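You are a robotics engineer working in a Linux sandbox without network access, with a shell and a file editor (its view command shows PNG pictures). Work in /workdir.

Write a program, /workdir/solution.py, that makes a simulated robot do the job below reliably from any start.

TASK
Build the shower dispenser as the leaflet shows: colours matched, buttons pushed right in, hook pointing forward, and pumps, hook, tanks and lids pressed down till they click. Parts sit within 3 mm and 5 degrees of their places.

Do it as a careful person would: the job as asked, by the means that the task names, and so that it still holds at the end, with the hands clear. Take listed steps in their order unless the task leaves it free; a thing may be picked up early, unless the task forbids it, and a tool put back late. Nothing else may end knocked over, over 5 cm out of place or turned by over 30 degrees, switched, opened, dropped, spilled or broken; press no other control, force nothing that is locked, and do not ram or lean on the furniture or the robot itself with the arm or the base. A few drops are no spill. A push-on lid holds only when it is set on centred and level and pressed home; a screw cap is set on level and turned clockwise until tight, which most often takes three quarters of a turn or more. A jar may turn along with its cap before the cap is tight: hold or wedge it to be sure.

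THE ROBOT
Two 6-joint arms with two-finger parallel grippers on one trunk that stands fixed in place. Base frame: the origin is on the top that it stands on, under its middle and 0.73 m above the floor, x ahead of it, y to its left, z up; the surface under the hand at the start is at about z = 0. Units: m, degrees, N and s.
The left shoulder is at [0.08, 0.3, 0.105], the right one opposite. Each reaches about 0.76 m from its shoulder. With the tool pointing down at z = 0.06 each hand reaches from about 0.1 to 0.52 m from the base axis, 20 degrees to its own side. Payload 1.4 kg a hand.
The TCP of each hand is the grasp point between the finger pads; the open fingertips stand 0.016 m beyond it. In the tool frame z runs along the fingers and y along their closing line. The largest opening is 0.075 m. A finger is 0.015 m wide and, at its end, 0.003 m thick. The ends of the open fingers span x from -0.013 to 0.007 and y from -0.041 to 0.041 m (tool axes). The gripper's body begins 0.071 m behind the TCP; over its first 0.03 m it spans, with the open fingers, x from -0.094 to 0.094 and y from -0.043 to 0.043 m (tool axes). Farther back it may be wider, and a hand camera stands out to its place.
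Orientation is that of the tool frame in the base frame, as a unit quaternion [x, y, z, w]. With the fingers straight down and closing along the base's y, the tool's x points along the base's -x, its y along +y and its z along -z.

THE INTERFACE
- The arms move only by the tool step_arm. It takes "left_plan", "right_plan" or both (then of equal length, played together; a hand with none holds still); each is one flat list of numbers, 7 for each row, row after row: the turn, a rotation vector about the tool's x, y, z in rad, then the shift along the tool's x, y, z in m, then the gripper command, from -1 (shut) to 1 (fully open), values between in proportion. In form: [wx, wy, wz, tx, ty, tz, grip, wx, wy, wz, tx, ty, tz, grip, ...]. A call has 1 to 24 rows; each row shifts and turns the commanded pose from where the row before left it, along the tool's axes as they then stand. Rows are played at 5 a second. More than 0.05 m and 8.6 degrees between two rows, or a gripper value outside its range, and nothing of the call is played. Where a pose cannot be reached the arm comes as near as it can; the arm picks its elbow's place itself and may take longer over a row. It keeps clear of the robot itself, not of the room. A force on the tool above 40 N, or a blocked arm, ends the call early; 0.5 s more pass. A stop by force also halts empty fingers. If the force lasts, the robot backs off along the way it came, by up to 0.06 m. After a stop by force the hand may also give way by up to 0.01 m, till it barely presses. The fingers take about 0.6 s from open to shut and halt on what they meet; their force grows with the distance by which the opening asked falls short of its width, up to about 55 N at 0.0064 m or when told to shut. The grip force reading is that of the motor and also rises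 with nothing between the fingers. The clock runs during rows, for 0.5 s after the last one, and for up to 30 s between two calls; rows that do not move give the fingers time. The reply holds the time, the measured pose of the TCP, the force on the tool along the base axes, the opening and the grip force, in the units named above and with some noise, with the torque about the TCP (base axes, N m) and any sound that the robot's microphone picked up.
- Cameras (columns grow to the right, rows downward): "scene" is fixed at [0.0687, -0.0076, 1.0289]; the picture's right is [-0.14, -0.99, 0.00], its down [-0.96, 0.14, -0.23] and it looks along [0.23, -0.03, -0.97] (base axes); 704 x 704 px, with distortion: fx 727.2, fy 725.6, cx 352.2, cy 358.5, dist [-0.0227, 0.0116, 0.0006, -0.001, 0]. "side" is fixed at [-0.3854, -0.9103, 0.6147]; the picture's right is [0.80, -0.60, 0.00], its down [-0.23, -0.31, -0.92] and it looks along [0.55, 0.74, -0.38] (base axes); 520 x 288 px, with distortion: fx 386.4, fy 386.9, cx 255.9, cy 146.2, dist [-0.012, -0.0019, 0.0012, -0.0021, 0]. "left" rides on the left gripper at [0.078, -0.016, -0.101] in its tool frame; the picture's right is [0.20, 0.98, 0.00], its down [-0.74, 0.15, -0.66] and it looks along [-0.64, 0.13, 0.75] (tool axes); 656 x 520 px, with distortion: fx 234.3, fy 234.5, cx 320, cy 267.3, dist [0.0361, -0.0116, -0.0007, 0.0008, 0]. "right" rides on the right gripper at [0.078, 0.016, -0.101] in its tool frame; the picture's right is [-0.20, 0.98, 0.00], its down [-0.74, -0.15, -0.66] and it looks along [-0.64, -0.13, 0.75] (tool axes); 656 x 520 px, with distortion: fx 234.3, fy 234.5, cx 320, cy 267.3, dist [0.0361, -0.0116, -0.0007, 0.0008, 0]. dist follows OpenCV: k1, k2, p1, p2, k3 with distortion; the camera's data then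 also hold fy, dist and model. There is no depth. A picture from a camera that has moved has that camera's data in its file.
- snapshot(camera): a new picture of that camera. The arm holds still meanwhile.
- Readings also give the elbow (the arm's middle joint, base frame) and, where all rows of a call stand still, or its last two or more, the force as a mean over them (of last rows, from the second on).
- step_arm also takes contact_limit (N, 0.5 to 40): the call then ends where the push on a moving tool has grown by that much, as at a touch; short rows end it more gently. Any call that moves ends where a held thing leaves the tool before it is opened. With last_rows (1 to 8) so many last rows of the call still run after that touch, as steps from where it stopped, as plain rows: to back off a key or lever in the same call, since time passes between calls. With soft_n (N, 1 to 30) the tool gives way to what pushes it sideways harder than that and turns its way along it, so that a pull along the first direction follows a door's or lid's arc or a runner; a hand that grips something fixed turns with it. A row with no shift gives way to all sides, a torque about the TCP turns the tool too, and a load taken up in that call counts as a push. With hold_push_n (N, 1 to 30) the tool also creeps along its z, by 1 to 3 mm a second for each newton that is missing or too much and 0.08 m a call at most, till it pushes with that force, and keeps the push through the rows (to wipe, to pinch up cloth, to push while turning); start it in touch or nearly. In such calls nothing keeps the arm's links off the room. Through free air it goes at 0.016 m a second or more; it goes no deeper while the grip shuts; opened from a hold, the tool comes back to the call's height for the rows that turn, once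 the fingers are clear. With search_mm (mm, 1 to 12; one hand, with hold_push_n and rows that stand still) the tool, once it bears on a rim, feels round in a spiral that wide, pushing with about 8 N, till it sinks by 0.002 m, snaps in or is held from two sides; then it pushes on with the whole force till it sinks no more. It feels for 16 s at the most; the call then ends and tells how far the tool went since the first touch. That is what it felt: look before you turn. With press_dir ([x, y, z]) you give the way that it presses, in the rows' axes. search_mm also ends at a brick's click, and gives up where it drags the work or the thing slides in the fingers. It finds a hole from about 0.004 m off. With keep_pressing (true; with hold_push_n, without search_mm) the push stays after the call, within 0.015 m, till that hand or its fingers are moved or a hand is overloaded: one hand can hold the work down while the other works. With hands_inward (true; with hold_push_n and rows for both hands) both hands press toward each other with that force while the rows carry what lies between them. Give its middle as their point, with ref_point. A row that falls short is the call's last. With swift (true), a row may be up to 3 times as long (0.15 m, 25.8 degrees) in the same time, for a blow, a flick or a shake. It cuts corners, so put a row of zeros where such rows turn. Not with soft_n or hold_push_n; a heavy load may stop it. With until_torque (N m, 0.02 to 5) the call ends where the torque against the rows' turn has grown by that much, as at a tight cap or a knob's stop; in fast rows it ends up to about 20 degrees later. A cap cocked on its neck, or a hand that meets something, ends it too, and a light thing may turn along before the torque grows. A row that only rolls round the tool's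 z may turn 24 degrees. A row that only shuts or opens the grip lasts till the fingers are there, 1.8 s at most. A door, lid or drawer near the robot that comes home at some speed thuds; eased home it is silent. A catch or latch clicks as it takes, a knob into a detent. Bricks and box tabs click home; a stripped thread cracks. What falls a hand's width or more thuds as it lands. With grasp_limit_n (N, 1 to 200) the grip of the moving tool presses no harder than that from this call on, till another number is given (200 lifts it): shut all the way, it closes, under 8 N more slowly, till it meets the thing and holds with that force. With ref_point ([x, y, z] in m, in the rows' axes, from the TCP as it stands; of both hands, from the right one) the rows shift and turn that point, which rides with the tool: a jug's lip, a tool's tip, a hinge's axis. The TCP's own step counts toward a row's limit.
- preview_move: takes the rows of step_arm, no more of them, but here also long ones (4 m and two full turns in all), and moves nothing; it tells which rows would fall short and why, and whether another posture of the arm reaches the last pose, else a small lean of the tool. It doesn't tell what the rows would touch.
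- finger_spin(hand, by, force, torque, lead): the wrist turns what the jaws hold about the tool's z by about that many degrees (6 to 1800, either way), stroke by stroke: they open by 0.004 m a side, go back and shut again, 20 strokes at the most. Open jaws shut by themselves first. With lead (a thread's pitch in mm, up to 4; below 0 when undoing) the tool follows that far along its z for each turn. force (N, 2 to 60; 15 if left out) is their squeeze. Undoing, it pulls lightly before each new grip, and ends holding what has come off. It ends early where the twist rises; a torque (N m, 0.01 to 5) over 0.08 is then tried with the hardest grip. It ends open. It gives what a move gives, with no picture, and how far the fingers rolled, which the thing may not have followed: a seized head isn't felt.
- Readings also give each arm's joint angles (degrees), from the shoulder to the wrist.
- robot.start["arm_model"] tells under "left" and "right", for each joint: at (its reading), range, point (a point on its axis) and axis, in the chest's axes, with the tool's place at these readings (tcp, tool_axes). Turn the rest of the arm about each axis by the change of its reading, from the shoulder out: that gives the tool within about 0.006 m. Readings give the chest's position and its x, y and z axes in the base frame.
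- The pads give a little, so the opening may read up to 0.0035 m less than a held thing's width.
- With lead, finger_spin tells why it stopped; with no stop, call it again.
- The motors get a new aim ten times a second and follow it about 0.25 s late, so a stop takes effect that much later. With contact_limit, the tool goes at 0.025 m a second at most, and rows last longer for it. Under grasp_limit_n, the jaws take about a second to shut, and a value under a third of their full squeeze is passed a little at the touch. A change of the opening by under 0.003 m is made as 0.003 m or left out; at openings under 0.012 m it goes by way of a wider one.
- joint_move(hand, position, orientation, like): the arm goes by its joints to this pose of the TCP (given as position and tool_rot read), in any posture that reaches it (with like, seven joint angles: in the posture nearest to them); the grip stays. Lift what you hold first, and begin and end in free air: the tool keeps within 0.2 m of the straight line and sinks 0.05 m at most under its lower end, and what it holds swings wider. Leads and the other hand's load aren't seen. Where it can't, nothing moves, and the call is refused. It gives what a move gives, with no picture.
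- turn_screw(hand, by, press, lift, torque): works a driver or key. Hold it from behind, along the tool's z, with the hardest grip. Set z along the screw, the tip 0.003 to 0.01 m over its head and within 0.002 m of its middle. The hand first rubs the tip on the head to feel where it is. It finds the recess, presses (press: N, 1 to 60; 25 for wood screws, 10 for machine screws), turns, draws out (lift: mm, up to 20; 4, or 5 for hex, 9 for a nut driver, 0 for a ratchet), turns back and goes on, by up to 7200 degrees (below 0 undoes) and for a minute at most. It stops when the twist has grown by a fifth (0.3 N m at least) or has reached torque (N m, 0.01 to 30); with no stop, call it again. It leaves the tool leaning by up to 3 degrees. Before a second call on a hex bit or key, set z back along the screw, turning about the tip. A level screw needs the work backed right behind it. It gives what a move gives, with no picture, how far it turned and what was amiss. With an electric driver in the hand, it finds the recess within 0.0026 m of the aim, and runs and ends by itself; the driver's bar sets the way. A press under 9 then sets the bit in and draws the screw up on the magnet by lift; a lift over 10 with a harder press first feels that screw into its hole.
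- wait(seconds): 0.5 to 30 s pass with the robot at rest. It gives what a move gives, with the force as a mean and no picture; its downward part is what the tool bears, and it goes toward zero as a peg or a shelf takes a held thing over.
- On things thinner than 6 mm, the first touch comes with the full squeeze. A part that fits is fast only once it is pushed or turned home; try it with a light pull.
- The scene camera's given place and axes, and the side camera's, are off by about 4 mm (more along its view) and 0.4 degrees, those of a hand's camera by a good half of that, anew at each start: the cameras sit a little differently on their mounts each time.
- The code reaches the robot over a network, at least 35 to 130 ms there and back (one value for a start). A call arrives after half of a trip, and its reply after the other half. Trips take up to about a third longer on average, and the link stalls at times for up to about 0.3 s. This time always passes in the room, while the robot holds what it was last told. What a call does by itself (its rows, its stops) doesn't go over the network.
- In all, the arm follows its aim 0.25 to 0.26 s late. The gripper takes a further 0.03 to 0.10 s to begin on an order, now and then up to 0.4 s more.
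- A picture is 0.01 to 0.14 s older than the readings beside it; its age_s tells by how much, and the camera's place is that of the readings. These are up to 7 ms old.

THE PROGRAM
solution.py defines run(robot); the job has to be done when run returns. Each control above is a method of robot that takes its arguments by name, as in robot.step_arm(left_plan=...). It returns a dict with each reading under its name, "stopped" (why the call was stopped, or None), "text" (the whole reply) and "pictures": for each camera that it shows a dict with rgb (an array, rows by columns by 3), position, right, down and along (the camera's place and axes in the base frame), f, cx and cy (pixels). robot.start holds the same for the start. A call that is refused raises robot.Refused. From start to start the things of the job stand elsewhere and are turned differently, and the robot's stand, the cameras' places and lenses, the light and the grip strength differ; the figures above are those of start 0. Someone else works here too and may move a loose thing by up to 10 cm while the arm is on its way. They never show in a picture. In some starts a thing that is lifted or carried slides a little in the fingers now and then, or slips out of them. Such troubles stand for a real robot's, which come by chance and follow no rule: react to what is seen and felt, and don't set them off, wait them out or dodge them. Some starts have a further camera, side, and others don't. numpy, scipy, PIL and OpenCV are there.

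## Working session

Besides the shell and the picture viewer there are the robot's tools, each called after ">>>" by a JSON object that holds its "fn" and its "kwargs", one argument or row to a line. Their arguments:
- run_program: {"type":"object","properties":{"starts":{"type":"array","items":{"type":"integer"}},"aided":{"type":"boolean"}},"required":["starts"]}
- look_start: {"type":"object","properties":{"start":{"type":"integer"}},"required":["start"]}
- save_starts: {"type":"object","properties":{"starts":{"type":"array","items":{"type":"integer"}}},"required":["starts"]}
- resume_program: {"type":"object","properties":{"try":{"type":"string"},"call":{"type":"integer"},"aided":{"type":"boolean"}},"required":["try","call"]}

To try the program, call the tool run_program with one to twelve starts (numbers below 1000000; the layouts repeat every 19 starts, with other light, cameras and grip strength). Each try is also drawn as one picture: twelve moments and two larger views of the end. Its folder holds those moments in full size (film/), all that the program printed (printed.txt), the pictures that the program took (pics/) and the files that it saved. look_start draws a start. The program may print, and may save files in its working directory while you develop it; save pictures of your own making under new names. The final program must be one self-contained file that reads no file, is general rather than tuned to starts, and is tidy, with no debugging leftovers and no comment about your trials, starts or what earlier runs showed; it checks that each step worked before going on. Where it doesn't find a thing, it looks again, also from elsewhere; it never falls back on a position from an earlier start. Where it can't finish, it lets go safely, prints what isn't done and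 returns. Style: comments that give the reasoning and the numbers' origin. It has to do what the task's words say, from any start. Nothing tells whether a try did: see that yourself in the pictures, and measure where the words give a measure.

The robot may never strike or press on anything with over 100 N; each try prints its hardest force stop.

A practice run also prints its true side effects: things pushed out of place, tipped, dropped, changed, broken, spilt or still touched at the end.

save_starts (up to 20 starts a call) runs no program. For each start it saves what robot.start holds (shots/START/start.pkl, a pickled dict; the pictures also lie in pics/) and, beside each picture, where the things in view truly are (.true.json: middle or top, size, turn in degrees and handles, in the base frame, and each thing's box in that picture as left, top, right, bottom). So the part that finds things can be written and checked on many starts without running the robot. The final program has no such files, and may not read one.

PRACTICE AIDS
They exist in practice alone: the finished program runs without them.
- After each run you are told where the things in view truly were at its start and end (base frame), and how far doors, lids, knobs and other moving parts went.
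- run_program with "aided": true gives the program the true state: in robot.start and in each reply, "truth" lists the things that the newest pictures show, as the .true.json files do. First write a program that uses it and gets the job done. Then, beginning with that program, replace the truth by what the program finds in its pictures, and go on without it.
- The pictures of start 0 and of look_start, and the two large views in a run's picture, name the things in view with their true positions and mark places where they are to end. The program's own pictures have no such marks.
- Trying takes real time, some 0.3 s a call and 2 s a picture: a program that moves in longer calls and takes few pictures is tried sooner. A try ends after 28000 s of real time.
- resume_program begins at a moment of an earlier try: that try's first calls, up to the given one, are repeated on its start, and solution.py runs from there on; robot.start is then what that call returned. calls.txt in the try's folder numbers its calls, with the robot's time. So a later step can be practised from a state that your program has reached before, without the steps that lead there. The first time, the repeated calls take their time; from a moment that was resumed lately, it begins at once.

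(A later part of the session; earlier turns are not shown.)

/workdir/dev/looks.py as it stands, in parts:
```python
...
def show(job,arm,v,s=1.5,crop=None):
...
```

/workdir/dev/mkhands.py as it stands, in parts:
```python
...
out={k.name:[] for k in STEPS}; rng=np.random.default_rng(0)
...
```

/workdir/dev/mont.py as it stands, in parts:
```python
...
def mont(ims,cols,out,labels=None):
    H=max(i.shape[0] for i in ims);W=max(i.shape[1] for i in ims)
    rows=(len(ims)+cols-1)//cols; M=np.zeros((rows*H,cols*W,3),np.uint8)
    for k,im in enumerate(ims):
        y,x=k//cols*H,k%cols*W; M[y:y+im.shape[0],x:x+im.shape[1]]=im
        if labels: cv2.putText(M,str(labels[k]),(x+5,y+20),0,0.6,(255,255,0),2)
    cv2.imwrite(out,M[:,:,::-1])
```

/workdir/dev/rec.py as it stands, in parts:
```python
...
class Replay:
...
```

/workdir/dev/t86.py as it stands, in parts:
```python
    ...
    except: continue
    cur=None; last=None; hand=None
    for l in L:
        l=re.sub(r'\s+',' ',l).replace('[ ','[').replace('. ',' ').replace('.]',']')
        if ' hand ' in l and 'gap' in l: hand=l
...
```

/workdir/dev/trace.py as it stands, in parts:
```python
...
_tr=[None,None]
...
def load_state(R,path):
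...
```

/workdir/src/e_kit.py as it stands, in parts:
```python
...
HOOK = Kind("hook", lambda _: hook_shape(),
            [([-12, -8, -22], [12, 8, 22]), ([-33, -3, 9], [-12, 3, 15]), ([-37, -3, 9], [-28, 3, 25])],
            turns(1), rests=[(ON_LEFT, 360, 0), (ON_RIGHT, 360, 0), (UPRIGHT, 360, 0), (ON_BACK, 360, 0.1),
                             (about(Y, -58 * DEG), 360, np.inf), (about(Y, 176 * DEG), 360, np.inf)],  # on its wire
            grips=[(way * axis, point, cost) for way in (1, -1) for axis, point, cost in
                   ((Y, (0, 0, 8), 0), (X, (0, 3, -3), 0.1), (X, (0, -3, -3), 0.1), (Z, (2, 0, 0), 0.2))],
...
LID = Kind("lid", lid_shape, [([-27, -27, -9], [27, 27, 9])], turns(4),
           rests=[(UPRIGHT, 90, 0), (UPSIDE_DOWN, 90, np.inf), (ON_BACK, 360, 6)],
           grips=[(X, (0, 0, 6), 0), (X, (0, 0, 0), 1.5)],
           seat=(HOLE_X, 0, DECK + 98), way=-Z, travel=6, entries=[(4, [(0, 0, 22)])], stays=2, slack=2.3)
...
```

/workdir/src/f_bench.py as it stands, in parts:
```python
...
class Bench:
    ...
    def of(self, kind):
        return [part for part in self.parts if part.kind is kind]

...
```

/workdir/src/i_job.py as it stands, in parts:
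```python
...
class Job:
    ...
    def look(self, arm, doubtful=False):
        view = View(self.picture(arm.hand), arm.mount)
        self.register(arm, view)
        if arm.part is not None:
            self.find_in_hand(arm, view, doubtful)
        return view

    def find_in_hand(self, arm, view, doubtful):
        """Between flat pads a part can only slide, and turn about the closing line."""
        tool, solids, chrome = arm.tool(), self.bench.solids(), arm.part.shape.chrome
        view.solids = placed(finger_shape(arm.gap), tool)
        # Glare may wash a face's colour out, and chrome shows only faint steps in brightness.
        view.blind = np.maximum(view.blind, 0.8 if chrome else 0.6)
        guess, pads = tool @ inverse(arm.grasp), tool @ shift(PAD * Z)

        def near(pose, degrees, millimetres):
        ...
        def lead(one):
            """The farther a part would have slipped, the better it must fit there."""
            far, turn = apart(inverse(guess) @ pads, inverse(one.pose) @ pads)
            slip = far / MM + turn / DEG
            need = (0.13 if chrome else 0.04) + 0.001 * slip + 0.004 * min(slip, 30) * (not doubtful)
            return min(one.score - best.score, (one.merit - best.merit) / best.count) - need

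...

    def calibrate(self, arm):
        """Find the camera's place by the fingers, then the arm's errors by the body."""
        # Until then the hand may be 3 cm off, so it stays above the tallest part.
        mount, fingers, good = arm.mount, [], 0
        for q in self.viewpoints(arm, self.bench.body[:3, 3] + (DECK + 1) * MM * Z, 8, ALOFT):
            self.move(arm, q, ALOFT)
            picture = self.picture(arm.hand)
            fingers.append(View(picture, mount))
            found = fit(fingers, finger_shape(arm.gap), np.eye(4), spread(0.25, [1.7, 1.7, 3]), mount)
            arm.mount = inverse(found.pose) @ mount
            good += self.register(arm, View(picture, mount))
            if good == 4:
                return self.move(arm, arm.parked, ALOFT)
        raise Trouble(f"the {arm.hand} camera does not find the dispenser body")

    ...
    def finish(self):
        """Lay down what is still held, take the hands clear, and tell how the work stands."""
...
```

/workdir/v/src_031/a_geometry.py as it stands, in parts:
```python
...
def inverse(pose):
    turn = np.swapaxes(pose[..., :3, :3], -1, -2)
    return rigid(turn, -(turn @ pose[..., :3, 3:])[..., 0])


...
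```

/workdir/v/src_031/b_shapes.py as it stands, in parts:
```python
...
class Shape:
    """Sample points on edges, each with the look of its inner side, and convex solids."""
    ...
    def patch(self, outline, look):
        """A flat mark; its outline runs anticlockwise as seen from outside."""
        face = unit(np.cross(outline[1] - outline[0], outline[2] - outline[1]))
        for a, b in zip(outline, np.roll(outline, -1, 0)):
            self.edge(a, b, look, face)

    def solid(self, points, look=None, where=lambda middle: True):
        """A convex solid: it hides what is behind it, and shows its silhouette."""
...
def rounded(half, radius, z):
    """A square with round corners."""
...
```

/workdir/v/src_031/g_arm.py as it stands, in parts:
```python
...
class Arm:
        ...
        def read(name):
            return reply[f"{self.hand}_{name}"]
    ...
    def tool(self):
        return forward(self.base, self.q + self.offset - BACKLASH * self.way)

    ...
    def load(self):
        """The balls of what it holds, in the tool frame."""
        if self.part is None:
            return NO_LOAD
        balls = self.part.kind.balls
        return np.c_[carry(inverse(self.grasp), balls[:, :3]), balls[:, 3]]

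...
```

```bash
cd /workdir/dev; cat looks.py; sed -n 1,140p ../src/c_vision.py; grep -n "def lid_shape" -A16 ../src/b_shapes.py
```

```text
"""python3 looks.py RUN n1 n2 ... : redo these looks with the present code (n = number of the snapshot call)"""
from load import *
import rec,load
exec(open('trace.py').read(),vars(load)); from load import *; from load import _tr,_job
def redo(d,n,L=None):
    R=rec.Replay(d) if L is None else L; R.n=n-1; _tr[:]=[None,R]
    job=load_state(R,f'{d}/st/look_{n-1}.pkl'); load.save_state=lambda *a:None
    return job,job.looker,job.look(job.looker)
def show(job,arm,v,s=1.5,crop=None):
    b=job.bench; items=[(BODY,b.body)]+[(p.shape,p.pose) for p in b.others()]
    im=overlay(v,items,s,gamma=0.7); so=v.solids; v.solids=placed(finger_shape(arm.gap),arm.tool(),-0.5*MM)
    for sh,P,col in ([(arm.part.shape,arm.tool()@inverse(arm.grasp),(0,255,255))] if arm.part else [])+[(finger_shape(arm.gap),arm.tool(),(0,255,0))]:
        for u in v.edges(sh,P)[2]: cv2.circle(im,tuple(np.round(((u+.5)*s-.5)*16).astype(int)),14,col,-1,cv2.LINE_AA,4)
    v.solids=so
    if crop:
        c=v.project(carry(arm.tool(),np.array([[0,0,0.01]])))[0]*s; x,y=np.clip(c-crop/2,0,np.array(im.shape[1::-1])-crop).astype(int); im=im[y:y+crop,x:x+crop]
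    return im
if __name__=='__main__':
    d=sys.argv[1]; R=rec.Replay(d); ims=[]; ns=[int(a) for a in sys.argv[2:] if a.isdigit()]; zoom='z' in sys.argv
    for n in ns: ims.append(show(*redo(d,n,R),*((2.5,600) if zoom else (1.4,None))))
    mont(ims,3 if zoom else 2,'../v/a.png',ns)


# --------------------------------------------------------------------------
# Vision: fitting a shape's edges to pictures.
# --------------------------------------------------------------------------

def soft(value, width):
    return 1 / (1 + np.exp(np.clip(-value / width, -20, 20)))


def sample(image, pixels):
    """Bilinear look-up of an n x m array of pixels."""
    return cv2.remap(image, pixels.astype(np.float32), None, cv2.INTER_LINEAR,
                     borderMode=cv2.BORDER_REPLICATE)


def given_pose(picture):
    axes = np.array([picture["right"], picture["down"], picture["along"]]).T
    return rigid(Rotation.from_matrix(axes).as_matrix(), picture["position"])


class View:
    """A picture, its camera's pose, and how much each pixel has each look."""

    def __init__(self, picture, pose, solids=()):
        self.pose, self.solids = pose, list(solids)
        self.rgb = picture["rgb"].astype(np.float32)
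        self.focal = np.array([picture["f"], picture.get("fy", picture["f"])])
        self.centre = np.array([picture["cx"], picture["cy"]])
        self.lens = np.array(picture.get("dist", np.zeros(5)), float)
        self.size = np.array(self.rgb.shape[1::-1])
        # Ratios of the channels stay put when the light changes. As logarithms
        # (red / green, blue / green), the board is at (0.31, -0.16).
        red, green, blue = np.log(cv2.GaussianBlur(self.rgb, (0, 0), 0.7) + 8).transpose(2, 0, 1)
        u, v, level = red - green, blue - green, (red + green + blue) / 3
        # A camera's colour cast runs from warm to cold, and so hardly changes their sum.
        board = (abs(u - 0.27) < 0.15) & (abs(u + v - 0.13) < 0.11) & (abs(level - 4.45) < 0.45)
        middle = 4.5
        if board.mean() > 0.02:
            u, v = u - np.median(u[board]) + 0.31, v - np.median(v[board]) - 0.16
            middle = np.median(level[board])
        # The limits lie between white (0.05, 0) and each colour with the lamp's glare on it.
        rosy = u + 0.1 * soft(red - np.log(256), 0.01)  # where red is at its top, there is more of it
        tints = np.array([np.minimum(v - u - 0.16, -u - 0.03), np.minimum(rosy - 0.15, rosy + 1.5 * v - 0.26),
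                          np.minimum(-u, -v) - 0.06])
        grey = soft(0.23 - u + v, 0.05) * soft(-tints.max(0), 0.035)
        # A part tints the white beside it, so its own fuller colour must count for more.
        colours = list(soft(tints, 0.035) * np.clip(0.7 + tints, 0.7, 1.2))
        bright = soft(level - middle - 0.2, 0.1)
        brown = soft(u - 0.22, 0.03) * soft(-v, 0.03) * soft(middle + 0.5 - level, 0.1)
        # A pump is told from the board by its hue, and from grey things by its brightness.
        black, white = grey * (1 - bright), grey * bright
        self.looks = np.array(colours + [2 * level, -2 * level, grey, black, brown, soft(-v - 0.8, 0.05),
                                         0.8 * (black - level), 0.5 * (white + grey + level), 2 * level],
                              np.float32)
        # How much a step in brightness, either way, counts for an edge of each look.
        self.blind = 1.0 * (np.array(LOOKS) == "crease")
        self.foreign = np.zeros(self.size[::-1], np.uint8)  # where the robot's arms may show

    def project(self, points):
        local = (points - self.pose[:3, 3]) @ self.pose[:3, :3]
        flat = local[..., :2] / np.maximum(local[..., 2:], 0.01)
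        x, y = flat[..., 0], flat[..., 1]
        k1, k2, p1, p2, k3 = self.lens
        r2 = np.minimum(x * x + y * y, 3.6)  # the lens model folds back beyond the corners
        gain = 1 + r2 * (k1 + r2 * (k2 + r2 * k3))
        bent = np.stack([x * gain + 2 * p1 * x * y + p2 * (r2 + 2 * x * x),
                         y * gain + 2 * p2 * x * y + p1 * (r2 + 2 * y * y)], -1)
        return bent * self.focal + self.centre

    def at_height(self, pixels, z):
        """Where the rays of these pixels meet a level plane."""
        flat = cv2.undistortPoints(((pixels - self.centre) / self.focal).reshape(-1, 1, 2),
                                   np.eye(3), self.lens)[:, 0]
        rays = np.c_[flat, np.ones(len(flat))] @ self.pose[:3, :3].T
        eye = self.pose[:3, 3]
        return eye + rays * ((z - eye[2]) / np.minimum(rays[:, 2], -1e-3))[:, None]

    def scale(self, point):
        """Pixels per metre at a point."""
        return self.focal[0] / np.maximum((point - self.pose[:3, 3]) @ self.pose[:3, 2], 0.03)

    def outline(self, corners):
        """A mask of what a convex thing with these corners covers."""
        pairs = np.array(list(itertools.combinations(corners, 2)))
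        points = np.linspace(pairs[:, 0], pairs[:, 1], 12).reshape(-1, 3)
        points = points[unit(points - self.pose[:3, 3]) @ self.pose[:3, 2] > 0.3]
        mask = np.zeros(self.size[::-1], np.uint8)
        if len(points) > 2:
            cv2.fillConvexPoly(mask, cv2.convexHull(np.rint(self.project(points)).astype(np.int32)), 1)
        return mask

    def blobs(self, look, z, allowed, least=0.5):
        """Patches of a look, laid on a level plane: their points and areas."""
        mask = (self.looks[LOOKS.index(look)] > least).astype(np.uint8) & allowed
        mask = cv2.morphologyEx(mask, cv2.MORPH_OPEN, np.ones((3, 3), np.uint8))
        for contour in cv2.findContours(mask, cv2.RETR_LIST, cv2.CHAIN_APPROX_NONE)[0]:
            if cv2.contourArea(contour, oriented=True) < 0:  # the others are holes
                points = self.at_height(contour[:, 0].astype(float), z)
                yield points, cv2.contourArea(points[:, :2].astype(np.float32))

    def sees(self, points, solids=()):
        """Which points are in the picture, with no solid in front of them."""
        pixels, eye = self.project(points), self.pose[:3, 3]
        seen = ((pixels > 3) & (pixels < self.size - 4)).all(1)
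        seen &= (points - eye) @ self.pose[:3, 2] > 0.02
        for planes in self.solids + list(solids):
            start = planes[:, :3] @ eye + planes[:, 3]
            rate = (points[seen] - eye) @ planes[:, :3].T
            share = -start / np.where(abs(rate) < 1e-12, 1e-12, rate)
            enter = np.where(rate < 0, share, 0).max(1)
            leave = np.where(rate >= 0, share, 1).min(1)
            seen[seen] = np.maximum(enter, 0) >= np.minimum(leave, 1)
        return seen

    def edges(self, shape, pose, solids=()):
        """The edge samples in sight: numbers, points, pixels and inward normals."""
        to_eye = unit(carry(inverse(pose), self.pose[None, :3, 3]) - shape.points)
        least = np.where(shape.hidden.any(1), 0, 0.15)  # marks blur at a grazing angle
        # An edge seen end on covers few pixels, so it keeps only as few of its samples.
        kept = np.arange(len(least)) * 0.618 % 1 < 1.25 * across(shape.along, to_eye)
        facing = (shape.face * to_eye).sum(1)
        if shape.chrome and not self.blind.all():  # by its hue, a face that mirrors the board is board
            kept &= shape.hidden.any(1) | ((2 * facing[:, None] * shape.face - to_eye) @ pose[2, :3] > 0)
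        index = np.flatnonzero(kept & (facing > least) & ((shape.hidden * to_eye).sum(1) <= 0))
        points = carry(pose, shape.points[index])
        seen = self.sees(points, list(solids) + placed(shape, pose, -0.4 * MM))
        index, points = index[seen], points[seen]
        pixels = self.project(points)
        along, inward = (self.project(points + 1e-4 * way[index] @ pose[:3, :3].T) - pixels
                         for way in (shape.along, shape.inward))
        normals = unit(along[:, ::-1] * [-1, 1])
        return index, points, pixels, normals * np.sign((normals * inward).sum(1))[:, None]

    def contrast(self, looks, pixels, normals, reach):
        """How much more of its look lies inside each edge than outside it."""
        inner, outer = (np.clip(np.rint(pixels + way * reach * normals), 0, self.size - 1).astype(int)
                        for way in (1, -1))
        step = self.looks[looks, inner[..., 1], inner[..., 0]] - self.looks[looks, outer[..., 1], outer[..., 0]]
        if self.blind[looks].any():
111:def lid_shape(colour):
112-    shape = Shape(3)
113-    shape.solid(np.vstack([rounded(27, 7.5, -3), rounded(27, 7.5, 7), rounded(24.5, 5, 9)]), colour)
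114-    shape.solid(np.vstack([rounded(21, 4, -9), rounded(23, 4, -3)]))
115-    return shape.finish()
116-
117-
118-def tank_shape(colour):
119-    """Clear walls, with a band round the foot and a label on every side."""
120-    shape = Shape(4)
121-    band = (-43.5, -25.5)
122-    shape.solid(np.vstack([rounded(27, 7, -47.5), rounded(27, 7, 47.5)]), "grey",
123-                where=lambda middle: not band[0] < middle[2] < band[1])
124-    for out in (X, Y, -X, -Y):
125-        side = np.cross(Z, out)
126-        shape.patch(oblong(27.3 * out + 4.5 * Z, 18.9 * side, 22.5 * Z), colour)
127-        for z, inward in zip(band, (Z, -Z)):
```

```bash
cd /workdir/dev; sed -n 140,273p ../src/c_vision.py; cat > t97.py <<'E'
from looks import *
import load
ims=[];lab=[]
for d,n in (('033_start1142',603),('033_start1142',623),('032_start1133',635),('030_start1129',550),('029_start1117',555),('028_start1109',630)):
    d='../runs/'+d; R=rec.Replay(d); R.n=n-1; _tr[:]=[None,R]
    job=load_state(R,f'{d}/st/look_{n-1}.pkl'); load.save_state=lambda *a:None; arm=job.looker; g0=arm.grasp
    fits=[]; of=load.fit
    def f(*a,**k): r=of(*a,**k); fits.append((a[1],r)); return r
    load.fit=f; v=job.look(arm); load.fit=of
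    first=[r for s,r in fits if s is arm.part.shape][0]; print('first %.2f/%d merit %.1f'%(first.score,first.count,first.merit),'chosen merit %.1f'%job.debug.merit)
    im=show(job,arm,v,3,520); g1=arm.grasp; arm.grasp=inverse(first.pose)@arm.tool(); ims+= [show(job,arm,v,3,520),im]; lab+=['%d first'%n,'chosen']
    del R
mont(ims,4,'../v/a.png',lab)
E
python3 t97.py 2>&1 | grep -v "reg \|true"
```

```text
        if self.blind[looks].any():
            plain = self.looks[-1, inner[..., 1], inner[..., 0]] - self.looks[-1, outer[..., 1], outer[..., 0]]
            step = np.where(self.blind[looks], np.maximum(step, self.blind[looks] * np.minimum(abs(plain), 1)), step)
        return np.clip(step, -0.5, 1)

    def support(self, shape, pose, solids):
        """A coarse count of the edge samples that are borne out."""
        index, _, pixels, normals = self.edges(shape, pose, solids)
        return self.contrast(shape.look[index], pixels, normals, max(2, 2.5 * MM * self.scale(pose[:3, 3]))).sum()

    def search(self, looks, pixels, normals, reach):
        """The offset of the best edge along each normal, and its strength (0 to 1)."""
        offsets = np.arange(-round(2 * reach), round(2 * reach) + 1) / 2
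        line = pixels[:, None] + offsets[:, None] * normals[:, None]
        across = normals[:, None]
        step = length(sample(self.rgb, line + across / 2) - sample(self.rgb, line - across / 2))
        # A bright colour bleeds 2 px into a dark ground, but a narrow mark must be sampled nearer.
        match = np.sort([self.contrast(looks[:, None], line, across, r) for r in (1.6, 2.6, 3.6)], 0)[1:].mean(0)
        strength = np.clip(1.3 * match, 0, 1) * np.minimum(1.3 * step / (step + 10), 1)
        peak = (step[:, 1:-1] >= step[:, 2:]) & (step[:, 1:-1] > step[:, :-2])
        strength = strength[:, 1:-1] * peak
        best = (strength * np.exp(-0.5 * (offsets[1:-1] / reach) ** 2)).argmax(1)
        row = np.arange(len(best))
        a, b, c = (step[row, best + k] for k in range(3))
        fine = np.clip(0.5 * (a - c) / np.minimum(a - 2 * b + c, -1e-6), -1, 1)
        return offsets[best + 1] + fine / 2, strength[row, best]

    def slopes(self, points, normals, frame):
        """Pixels that each edge moves along its normal for a twist in `frame`."""
        local = (points - self.pose[:3, 3]) @ self.pose[:3, :3]
        pull = normals * self.focal / local[:, 2:]
        pull = np.c_[pull, -(pull * local[:, :2]).sum(1) / local[:, 2]]
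        pull = pull @ self.pose[:3, :3].T @ frame[:3, :3]
        return np.c_[np.cross(carry(inverse(frame), points), pull), pull]


def placed(shape, pose, grow=1.5 * MM):
    """A shape's solids at a pose, as planes."""
    back = inverse(pose)
    return [planes @ back - [0, 0, 0, grow] for planes in shape.solids]


@dataclass
class Fit:
    pose: np.ndarray
    score: float        # the share of the edges in sight that were found in place
    count: int          # edge samples in sight
    weight: np.ndarray  # what the pictures tell of a twist in the fit's frame (1 / covariance)

    @property
    def merit(self):
        """The edges explained, beyond the 0.3 of them that chance may give."""
        return (self.score - 0.3) * self.count


def fit(views, shape, guess, sigma, frame=None, solids=()):
    """The pose of a shape that is off `guess` by about `sigma`, a twist in `frame`."""
    frame = shift(guess[:3, 3]) if frame is None else frame
    local = inverse(frame) @ guess
    rng = np.random.default_rng(0)

    def sightings(six):
        pose = frame @ twist(six) @ local
        found = [(view, *view.edges(shape, pose, solids)) for view in views]
        return [entry for entry in found if len(entry[1])]

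    def doubt(found, sigma):
        """By how many pixels the edges may be off."""
        return max([np.sqrt(((view.slopes(points, normals, frame) * sigma) ** 2).sum(1).mean())
                    for view, _, points, _, normals in found], default=0)

    # Far off, nearest edges mislead: draw poses and keep the best, in rounds.
    six, width = np.zeros(6), sigma
    found = sightings(six)
    for _ in range(7):
        off = doubt(found, width)
        if off < 1.5:
            break
        draws = six + width * np.r_[np.zeros((1, 6)), rng.normal(size=(300, 6))]
        poses, merit = frame @ twist(draws) @ local, -0.7 * ((draws / sigma) ** 2).sum(1)
        for view, index, points, _, normals in found:
            pick = rng.permutation(len(index))[:200]
            pixels = view.project(carry(poses, shape.points[index[pick]]))
            widest = np.maximum(5 * MM * view.scale(points[pick, None]), 5)  # within the narrower marks
            for reach in (2, np.clip(off / 2, 3, widest)):
                merit += view.contrast(shape.look[index[pick]], pixels, normals[pick], reach).sum(1) / 2
        best = draws[np.argsort(-merit)[:15]]
        six, width = best[:7].mean(0), 0.25 * width + 0.75 * best.std(0)
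        found = sightings(six)

    # Then Gauss-Newton on the distances to the edges, searching ever nearer.
    weight, hits = np.zeros((6, 6)), [np.zeros(0)]
    for reach in (6, 4, 3, 2.5, 2, 2):
        if not found:
            break
        # Close by, the 0.25 mm to which a shape is known count for more than the blur.
        coarse = np.concatenate([np.hypot(0.95, 0.35 * MM * view.scale(points))
                                 for view, _, points, _, _ in found])
        reach = min(reach, 2 + 2 * doubt(found, sigma))
        slope, offset, strength = (np.concatenate(column) for column in zip(*[
            (view.slopes(points, normals, frame),
             *view.search(shape.look[index], pixels, normals, reach * np.median(coarse) ** 2))
            for view, index, points, pixels, normals in found]))
        slope, offset, step = slope / coarse[:, None], offset / coarse, np.zeros(6)
        for _ in range(4):
            miss = offset - slope @ step
            trust = strength / (1 + (miss / (reach / 4)) ** 2) / (reach / 3) ** 2
            weight = slope.T @ (trust[:, None] * slope)
            step = np.linalg.solve(weight + np.diag(sigma ** -2.0),
                                   slope.T @ (trust * offset) - six / sigma ** 2)
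        hits = [strength * np.exp(-0.5 * ((offset - slope @ step) / 0.8) ** 2)]
        six = untwist(twist(step) @ twist(six))
        found = sightings(six)
    hits = hits[0]
    return Fit(frame @ twist(six) @ local, hits.sum() / max(len(hits), 1), len(hits), weight)


def sweep(view, shape, poses, span, solids=(), ways=(X, Y)):
    """Slide a shape along two ways from each pose; the best places, likeliest first."""
    step = 3 * MM if max(span) < 0.06 else 5 * MM
    slides = np.stack(np.meshgrid(*(np.arange(-s, s + MM, step) for s in span)), -1).reshape(-1, 2)
    results = []
    for pose in poses:
        index, points, pixels, normals = view.edges(shape, pose, solids)
        if len(index) < 12:
            continue
        pick = np.unique(np.linspace(0, len(index) - 1, 90).astype(int))
        rates = np.array([view.project(points[pick] + MM * way) - pixels[pick] for way in ways]) / MM
        moved = pixels[pick] + np.tensordot(slides, rates, 1)
        reach = max(2, step * view.scale(pose[:3, 3]))
        merit = view.contrast(shape.look[index[pick]], moved, normals[pick], reach).mean(1)
        # Of two equal matches, the one that explains more edges is the likelier.
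        results.append((merit.max() * len(index) ** 0.3, shift(slides[merit.argmax()] @ ways) @ pose))
    return [pose for _, pose in sorted(results, key=lambda result: -result[0])]
Traceback (most recent call last):
  File "/workdir/dev/t97.py", line 5, in <module>
    d='../runs/'+d; R=rec.Replay(d); R.n=n-1; _tr[:]=[None,R]
                                              ^^^
NameError: name '_tr' is not defined. Did you mean: 'str'?
```

```bash
cd /workdir/dev; sed -i 's/^import load$/import load; from load import _tr/' t97.py; python3 t97.py 2>&1 | grep -v "reg \|true"
```

```text
 603    0.0   hand 0.66/48 [ 0.33 12.65 -0.08  3.86  0.07  6.82] gap 53.3
first 0.48/48 merit 8.4 chosen merit 17.1
 623    0.0   hand 0.74/49 [ 0.20 -14.83  0.03 -0.94 -0.03 -2.43] gap 53.0
first 0.59/50 merit 14.7 chosen merit 21.5
 635    0.0   hand 0.77/47 [ 0.28 -39.92 -0.06  0.06  0.15 -10.43] gap 53.2
first 0.51/49 merit 10.5 chosen merit 22.3
 550    0.0   hand 0.73/48 [ 0.08 -34.42  0.12 -1.05 -0.09 -8.27] gap 53.0
first 0.50/49 merit 9.8 chosen merit 20.6
 555    0.0   hand 0.69/48 [ 0.03 11.36  0.24  5.21 -0.01  7.25] gap 53.0
first 0.54/46 merit 11.0 chosen merit 18.7
 630    0.0   hand 0.66/47 [ 0.30  6.35 -0.05  4.74  0.25  4.95] gap 53.1
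first 0.52/49 merit 10.6 chosen merit 17.1
```

View /workdir/v/a.png

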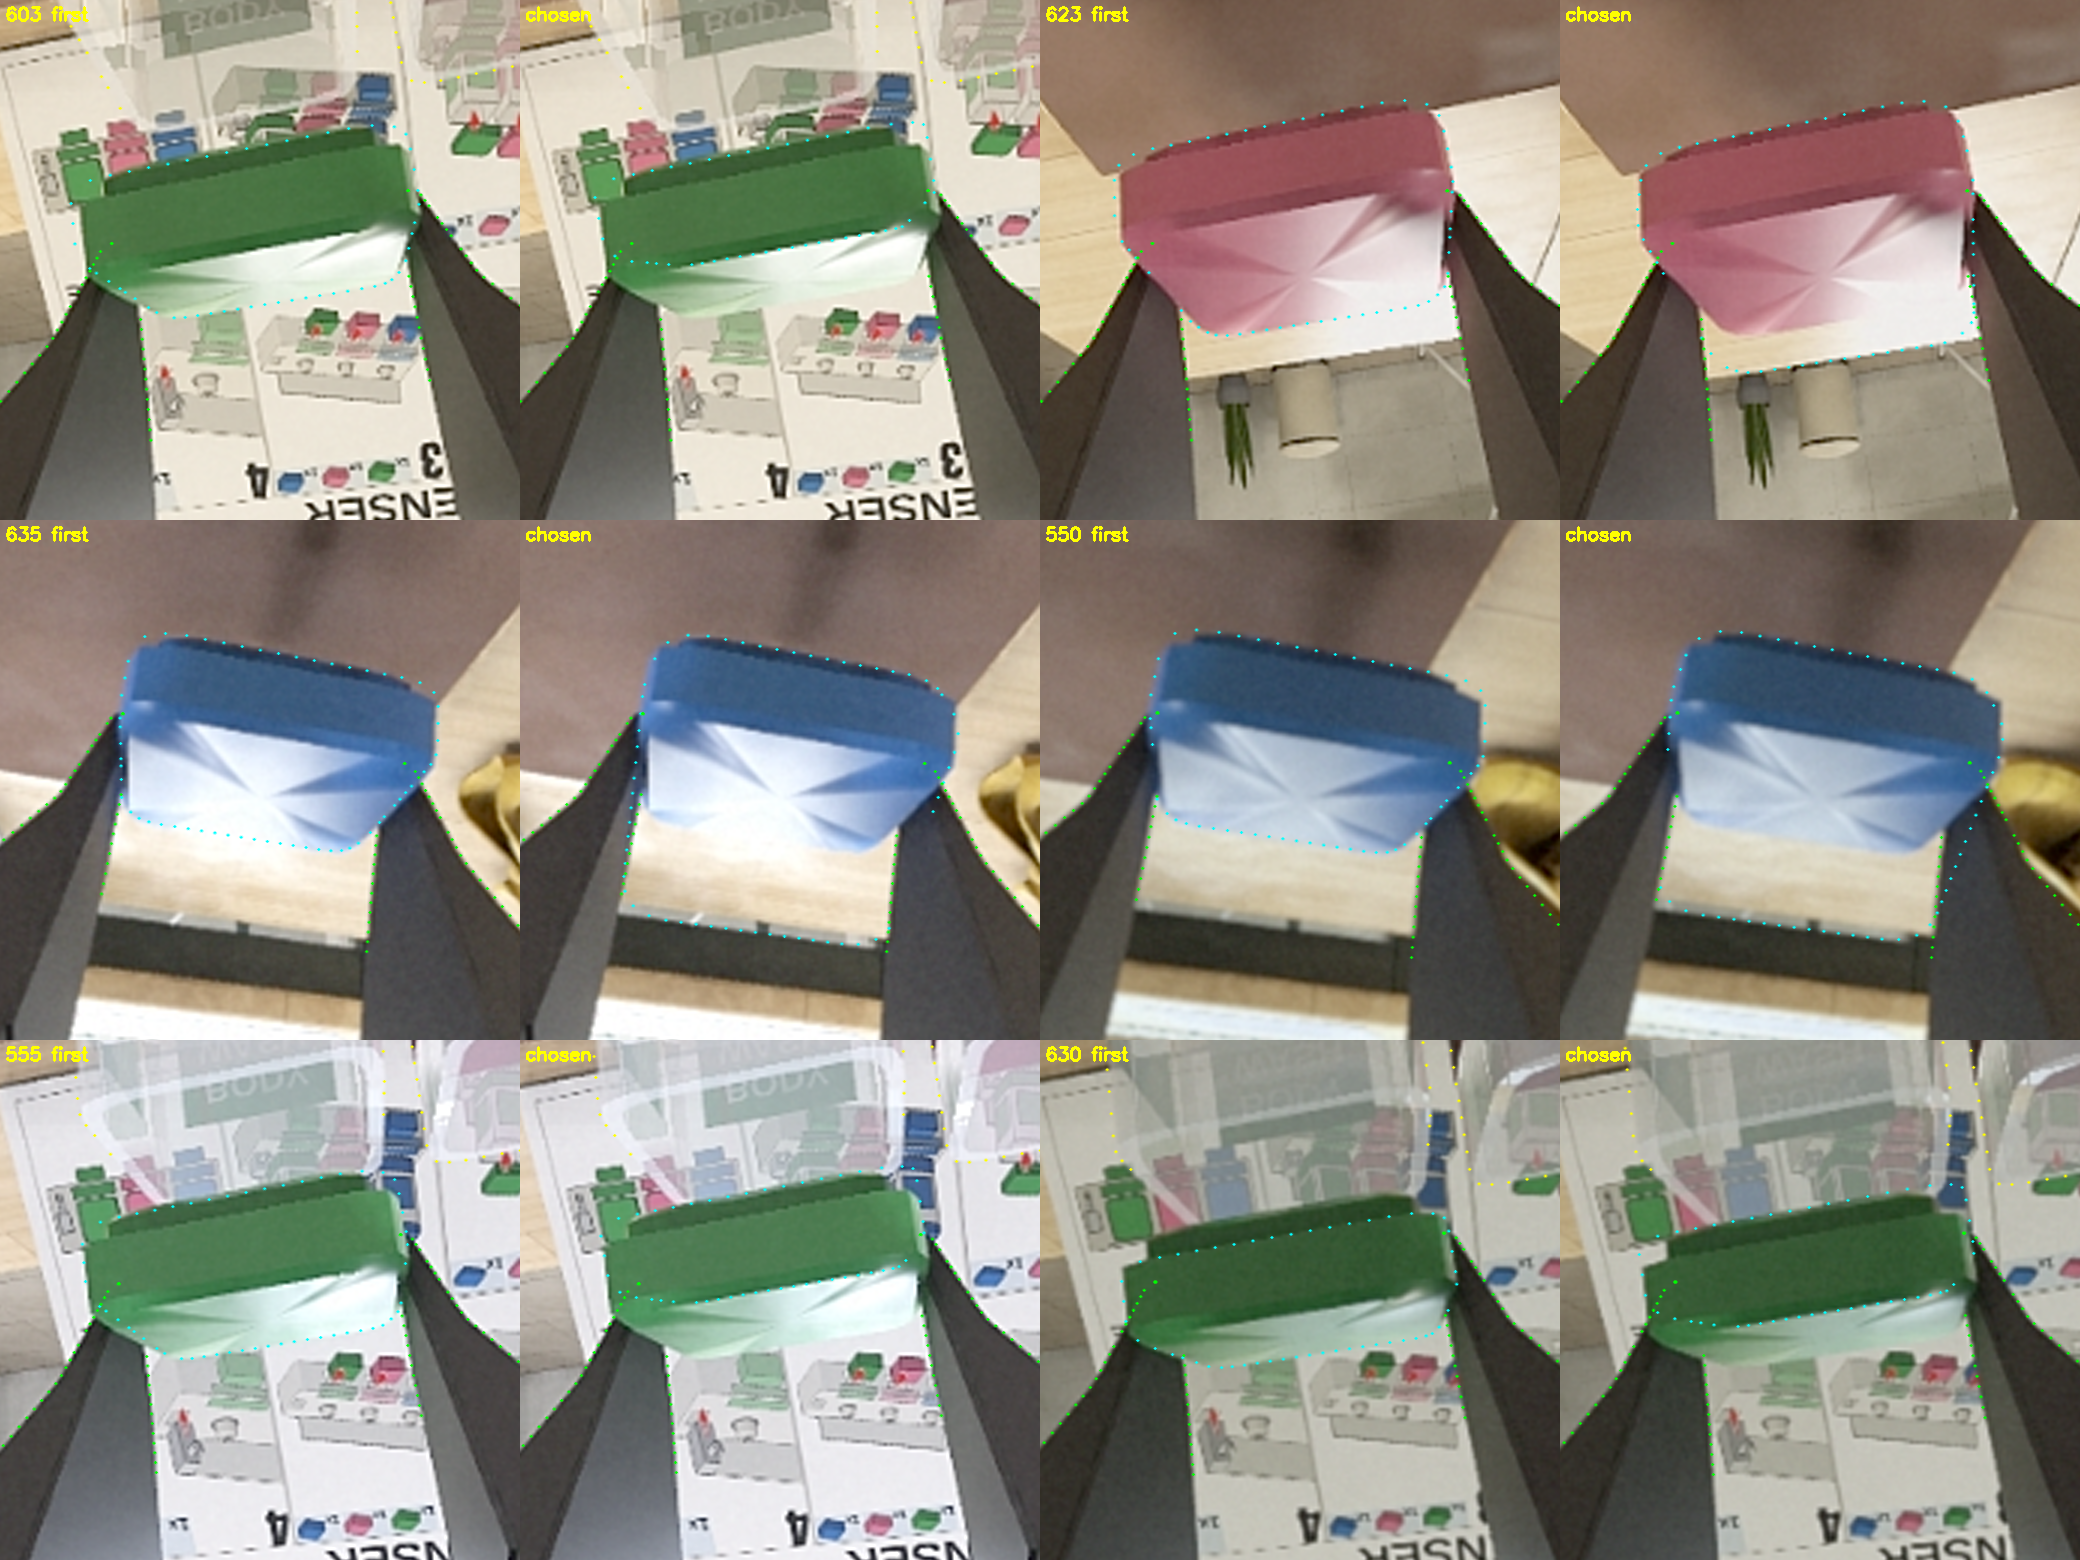

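```bash
cd /workdir/dev; cat hands.py; cat mkhands.py; ls -la hands_*.pkl
```

```text
"""hands.py KIND [step] : in-hand tracking, as it was and after a made-up slide"""
from load import *
from multiprocessing import Pool
KINDS={k.name:k for k in STEPS}
class A(Arm):
    def __init__(s): pass
    def tool(s): return s.t
def setup(e,kind):
    job=Job.__new__(Job); job.bench=b=Bench(); b.body=b.board=e['body']; job.rng=np.random.default_rng(1); free=list(b.parts)
    def get(k,c):
        p=[p for p in free if p.kind.name==k and p.colour==c][0]; free.remove(p); return p
    for k,c,P in e['others']: get(k,c).pose=P
    a=A(); a.t=e['tool']; a.mount=e['mount']; a.gap=e['gap']; a.grasp=e['grasp']; a.part=get(kind,e['colour']); a.unseen=0
    v=View(dict(e['pic'],rgb=cv2.imdecode(e['pic']['rgb'],1)),a.t@a.mount); return job,a,v
def err(e,a):
    P=a.t@inverse(a.grasp); x=carry(P,np.array([[-0.0125,0,0.0015]])*(a.part.kind is HOOK))[0]
    return length(x-e['true'][0])/MM, abs(np.arccos(P[2,2])/DEG-e['true'][1])*(a.part.kind is not BUTTON)
def one(x):
    kind,e,seed=x; job,a,v=setup(e,kind); rng=np.random.default_rng(seed); t=time.process_time()
    job.find_in_hand(a,v,False); g=a.grasp; r0=(*err(e,a),job.debug.score,job.debug.count)
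    down=inverse(a.t)[:3,:3]@-Z; s=np.r_[0,rng.uniform(-12,12)*DEG,0,(unit(down*[1,0,1]+0.4*rng.normal(size=3)*[1,0,1]))*rng.uniform(3,9)*MM]
    if os.environ.get('BIG'): s[1]*=2.5; s[3:]=unit(s[3:])*rng.uniform(0.5,1.2)*a.part.kind.half.min()
    a.grasp=g@shift(PAD*Z)@twist(s)@shift(-PAD*Z); job.find_in_hand(a,v,False)
    P,Q=inverse(g),inverse(a.grasp); n=a.part.kind.nose[None]
    return e['id'],r0,(length(carry(P,n)-carry(Q,n))[0]/MM,apart(P,Q)[1]/DEG,job.debug.score),time.process_time()-t
if __name__=='__main__':
    cv2.setNumThreads(1); kind=sys.argv[1]; E=pickle.load(open(f'hands_{kind}.pkl','rb'))[::int(sys.argv[2]) if len(sys.argv)>2 else 1]
    with Pool(2) as P: res=P.map(one,[(kind,e,i) for i,e in enumerate(E)])
    a=np.array([r[1] for r in res]); b=np.array([r[2] for r in res]); pc=lambda x,q:np.round(np.percentile(x,q),2)
    print(kind,len(res),'err',pc(a[:,0],[50,90]),'tilt',pc(a[:,1],[50,90]),'score',pc(a[:,2],[2,10,50]),'count',pc(a[:,3],[10,50]),'cpu %.1f'%np.mean([r[3] for r in res]))
    print(' off:',' '.join('%s(%.0f,%.0f,%.2f)'%(r[0][1:],*r[1][:3]) for r in res if r[1][0]>4.5 or r[1][1]>6)[:520])
    ok=(b[:,0]<2)&(b[:,1]<4); print(' slides found %.2f; scores of the missed'%ok.mean(),pc(b[~ok,2],[10,50,90]) if (~ok).any() else '')
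    pickle.dump(res,open('/tmp/res_hands.pkl','wb'))
"""collect in-hand looks: hands_KIND.pkl"""
from load import *
exec(tracing())
load.save_state=lambda *a:None
out={k.name:[] for k in STEPS}; rng=np.random.default_rng(0)
for d in sorted(glob.glob('../runs/02[0-9]_*')+glob.glob('../runs/019_*')):
    fs=glob.glob(d+'/st/look_*.pkl')
    if not fs or d.endswith('022_start75'): continue
    R=rec.Replay(d); _tr[:]=[open('/dev/null','w'),R]
    for n in sorted(int(f.split('_')[-1][:-4]) for f in fs):
        if n+1>=len(R.L): continue
        R.n=n; job=load_state(R,f'{d}/st/look_{n}.pkl'); arm=job.looker; p=arm.part
        if p is None or (p.kind is not HOOK and rng.random()>0.17): continue
        pic=R.L[n+1][2]['pictures'][arm.hand]; T=R.L[n+1][2]['truth']; v=View(dict(pic,rgb=cv2.imdecode(pic['rgb'],1)),arm.mount); job.register(arm,v)
        B=np.array([t for t in R.start['truth'] if t['name']=='dispenser body'][0]['centre'])*[1,1,0]
        nm={'pump':'pump unit','hook':'flannel hook'}.get(p.kind.name); x=(arm.tool()@inverse(arm.grasp))[:3,3]
        c=[(carry(job.bench.body,(np.array(t['centre'])-B)[None])[0],t['tilt']) for t in T if t['name']==nm or (p.colour and t['name'].startswith(p.colour) and t['name'].endswith(p.kind.name))]
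        if not c: continue
        pic=dict(pic,rgb=cv2.imencode('.jpg',cv2.imdecode(pic['rgb'],1),[cv2.IMWRITE_JPEG_QUALITY,97,cv2.IMWRITE_JPEG_SAMPLING_FACTOR,cv2.IMWRITE_JPEG_SAMPLING_FACTOR_444])[1])
        out[p.kind.name].append(dict(id='%s:%d'%(d.split('/')[-1].replace('_start','.'),n+1),pic=pic,tool=arm.tool(),mount=arm.mount,gap=arm.gap,grasp=arm.grasp,colour=p.colour,body=job.bench.body,
             others=[(q.kind.name,q.colour,q.pose) for q in job.bench.others()],true=min(c,key=lambda a:length(a[0]-x))))
for k,v in out.items(): pickle.dump(v,open(f'hands_{k}.pkl','wb')); print(k,len(v))
-rw-r--r-- 1 agent agent  7392970 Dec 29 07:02 hands_button.pkl
-rw-r--r-- 1 agent agent 29105381 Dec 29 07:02 hands_hook.pkl
-rw-r--r-- 1 agent agent  5592777 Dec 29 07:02 hands_lid.pkl
-rw-r--r-- 1 agent agent  9556981 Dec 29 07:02 hands_pump.pkl
-rw-r--r-- 1 agent agent 10298457 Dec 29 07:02 hands_tank.pkl
```

```bash
cd /workdir/dev; sed -n 1,75p ../src/b_shapes.py; export OMP_NUM_THREADS=1 OPENBLAS_NUM_THREADS=1; python3 - <<'E'
s=open('mkhands.py').read()
s=s.replace("glob.glob('../runs/02[0-9]_*')+glob.glob('../runs/019_*')","glob.glob('../runs/02[78]_*')+glob.glob('../runs/03[0-3]_*')+['../runs/029_start1117','../runs/029_start1122']")
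s=s.replace("    for n in sorted(int(f.split('_')[-1][:-4]) for f in fs):\n        if n+1>=len(R.L): continue","    last=None\n    for n in sorted(int(f.split('_')[-1][:-4]) for f in fs):\n        if n+1-R.n0>=len(R.L): continue")
s=s.replace("        if p is None or (p.kind is not HOOK and rng.random()>0.17): continue","        first=p is not None and last!=p.name; last=p and p.name\n        if not first or p.kind is not LID: continue")
s=s.replace("R.L[n+1]","R.L[n+1-R.n0]").replace("for k,v in out.items(): pickle.dump(v,open(f'hands_{k}.pkl','wb')); print(k,len(v))","pickle.dump(out['lid'],open('/tmp/hands_lid2.pkl','wb')); print(len(out['lid']))")
open('mkhands2.py','w').write(s)
E
time python3 mkhands2.py
```

```text
# --------------------------------------------------------------------------
# Shapes of the kit, as edges to look for. Sizes are in mm, measured from
# close-ups. In every part's frame z is up and -x the front when it is built in.
# --------------------------------------------------------------------------

COLOURS = ("blue", "pink", "green")
LOOKS = COLOURS + ("light", "dark", "grey", "black", "brown", "yellow", "barrel", "nozzle", "crease")


class Shape:
    """Sample points on edges, each with the look of its inner side, and convex solids."""

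    def __init__(self, spacing, chrome=False):
        self.spacing, self.chrome = spacing, chrome
        self.rows, self.solids, self.corners = [], [], np.zeros((0, 3))

    def edge(self, a, b, look, face, inward=None, hidden=(0, 0, 0)):
        """Seen while `face` is turned to the camera and `hidden` is not."""
        a, b = np.asarray(a, float), np.asarray(b, float)
        along, count = unit(b - a), max(1, round(length(b - a) / self.spacing))
        inward = np.cross(face, along) if inward is None else inward
        for share in (np.arange(count) + 0.5) / count:
            self.rows.append([*(a + share * (b - a)) * MM, *along, *unit(inward), *face, *hidden,
                              LOOKS.index(look)])

    def patch(self, outline, look):
        """A flat mark; its outline runs anticlockwise as seen from outside."""
        face = unit(np.cross(outline[1] - outline[0], outline[2] - outline[1]))
        for a, b in zip(outline, np.roll(outline, -1, 0)):
            self.edge(a, b, look, face)

    def solid(self, points, look=None, where=lambda middle: True):
        """A convex solid: it hides what is behind it, and shows its silhouette."""
        hull = ConvexHull(points)
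        self.solids.append(np.unique(hull.equations.round(6), axis=0) * [1, 1, 1, MM])
        self.corners = np.vstack([self.corners, points[hull.vertices] * MM])
        for corners, plane, beside in zip(hull.simplices, hull.equations, hull.neighbors):
            for k, other in enumerate(hull.equations[beside, :3]):
                a, b = points[np.delete(corners, k)]
                if look and plane[:3] @ other < 0.9999 and where((a + b) / 2):
                    self.edge(a, b, look, plane[:3], -plane[:3] - other, other)

    def finish(self):
        table = np.array(self.rows).reshape(-1, 16)
        self.points, self.along, self.inward, self.face, self.hidden = np.hsplit(table[:, :15], 5)
        self.look = table[:, 15].astype(int)
        return self

    def joined(self, members):
        """This shape with others at their poses. Their pale edges are left out, as too faint."""
        whole = Shape(0)
        whole.rows, whole.solids = list(self.rows), list(self.solids)
        for shape, pose in members:
            ways = [way @ pose[:3, :3].T for way in (shape.along, shape.inward, shape.face, shape.hidden)]
            rows = np.hstack([carry(pose, shape.points), *ways, shape.look[:, None]])
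            whole.rows += [row for row, look in zip(rows, shape.look) if LOOKS[look] in COLOURS + ("dark", "brown")]
            whole.solids += [planes @ inverse(pose) for planes in shape.solids]
        return whole.finish()


def ring(radius, z, sides=24):
    angle = np.arange(sides) * 2 * np.pi / sides
    return np.c_[radius * np.cos(angle), radius * np.sin(angle), np.full(sides, z)]


def rounded(half, radius, z):
    """A square with round corners."""
    angle = np.array([0, 30, 60, 90]) * DEG
    return np.array([[(half - radius) * sx + radius * np.cos(a + k * np.pi / 2),
                      (half - radius) * sy + radius * np.sin(a + k * np.pi / 2), z]
                     for k, (sx, sy) in enumerate([(1, 1), (-1, 1), (-1, -1), (1, -1)])
                     for a in angle])
Still running in the background as job /tmp/bash_jobs.1000/cf46bf8a0a66 (pid 15746).
```

```bash
cd /workdir/dev; export OMP_NUM_THREADS=1 OPENBLAS_NUM_THREADS=1; cp /tmp/hands_lid2.pkl hands_lid2.pkl; cat > hands4.py <<'E'
"""variants of the lid's shape / threshold"""
from hands import *
import load,textwrap,hands
src=open('../src/i_job.py').read(); f0=textwrap.dedent(src[src.index('    def find_in_hand'):src.index('    def calibrate')])
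def variant(extra,plug,crease):
    d=vars(load); exec(f0.replace('need = (0.13 if chrome else 0.04)','need = (0.13 if chrome else %f)'%(0.04+extra)),d); Job.find_in_hand=d['find_in_hand']
    def shape(colour):
        s=Shape(3); s.solid(np.vstack([rounded(27, 7.5, -3), rounded(27, 7.5, 7), rounded(24.5, 5, 9)]), colour)
        s.solid(np.vstack([rounded(21, 4, -9), rounded(23, 4, -3)]),colour if plug else None,where=lambda m:m[2]<-4)
        if crease: s.patch(rounded(24.5,5,9),'crease')
        return s.finish()
    LID.shape=shape
if __name__=='__main__':
    cv2.setNumThreads(1); E=pickle.load(open('hands_lid2.pkl','rb'))
    for v in eval(sys.argv[1]):
        variant(*v)
        with Pool(2) as P: res=P.map(one,[('lid',e,i) for i,e in enumerate(E)])
        a=np.array([r[1] for r in res]); b=np.array([r[2] for r in res]); pc=lambda x,q:np.round(np.percentile(x,q),2)
        print(v,len(res),'err',pc(a[:,0],[50,90]),'tilt',pc(a[:,1],[50,90]),'score',pc(a[:,2],[2,10,50]),'cpu %.1f'%np.mean([r[3] for r in res]))
        print(' off:',' '.join('%s(%.0f,%.0f,%.2f)'%(r[0][1:],*r[1][:3]) for r in res if r[1][0]>4.5 or r[1][1]>6)[:520])
        ok=(b[:,0]<2)&(b[:,1]<4); print(' slides found %.2f; scores of the missed'%ok.mean(),pc(b[~ok,2],[10,50,90]) if (~ok).any() else '',flush=True)
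E
time python3 hands4.py "[(0,0,0),(0.06,0,0),(0,1,0),(0,1,1)]"
```

```text
(0, 0, 0) 148 err [1.14 5.15] tilt [0.51 2.86] score [0.56 0.67 0.85] cpu 1.9
 off: 27.1012:632(11,49,0.75) 27.1015:865(3,12,0.89) 28.1102:582(14,0,0.92) 28.1102:614(8,2,0.69) 28.1105:608(5,0,0.93) 28.1105:645(5,0,0.82) 28.1105:679(12,5,0.70) 28.1109:597(5,0,0.95) 28.1109:628(6,0,0.81) 28.1111:707(10,0,0.94) 28.1111:741(5,0,0.91) 28.1111:778(6,0,0.88) 29.1117:587(7,1,0.84) 29.1122:548(8,0,0.96) 29.1122:581(7,0,0.87) 29.1122:614(7,5,0.67) 30.1124:725(11,5,0.61) 30.1129:550(9,34,0.74) 32.1133:635(9,40,0.76) 33.1142:603(8,11,0.68) 33.1142:623(2,15,0.76)
 slides found 0.79; scores of the missed [0.7  0.74 0.87]
(0.06, 0, 0) 148 err [1.12 4.56] tilt [0.51 2.53] score [0.52 0.61 0.85] cpu 1.9
 off: 27.1015:865(3,12,0.89) 28.1102:582(14,0,0.92) 28.1102:614(8,2,0.69) 28.1105:608(5,0,0.93) 28.1105:645(5,0,0.82) 28.1105:679(14,3,0.58) 28.1109:597(5,0,0.95) 28.1109:628(6,0,0.81) 28.1111:707(10,0,0.94) 28.1111:741(5,0,0.91) 28.1111:778(6,0,0.88) 29.1117:587(6,2,0.74) 29.1122:548(8,0,0.96) 29.1122:581(7,0,0.87) 29.1122:614(7,5,0.67) 30.1124:725(5,2,0.50) 33.1142:603(8,11,0.68)
 slides found 0.66; scores of the missed [0.62 0.74 0.84]
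(0, 1, 0) 148 err [1.02 4.22] tilt [0.42 0.87] score [0.59 0.66 0.83] cpu 2.0
 off: 27.1015:865(3,12,0.89) 28.1102:582(14,0,0.92) 28.1102:614(9,0,0.69) 28.1105:608(5,0,0.93) 28.1105:679(14,0,0.60) 28.1109:597(5,0,0.95) 28.1109:628(6,0,0.80) 28.1111:707(10,0,0.94) 28.1111:778(6,0,0.83) 29.1117:587(7,1,0.81) 29.1122:548(8,0,0.96) 29.1122:581(6,0,0.82) 29.1122:614(6,1,0.73)
 slides found 0.81; scores of the missed [0.59 0.76 0.88]
Still running in the background as job /tmp/bash_jobs.1000/5ef834420d25 (pid 16406).
```

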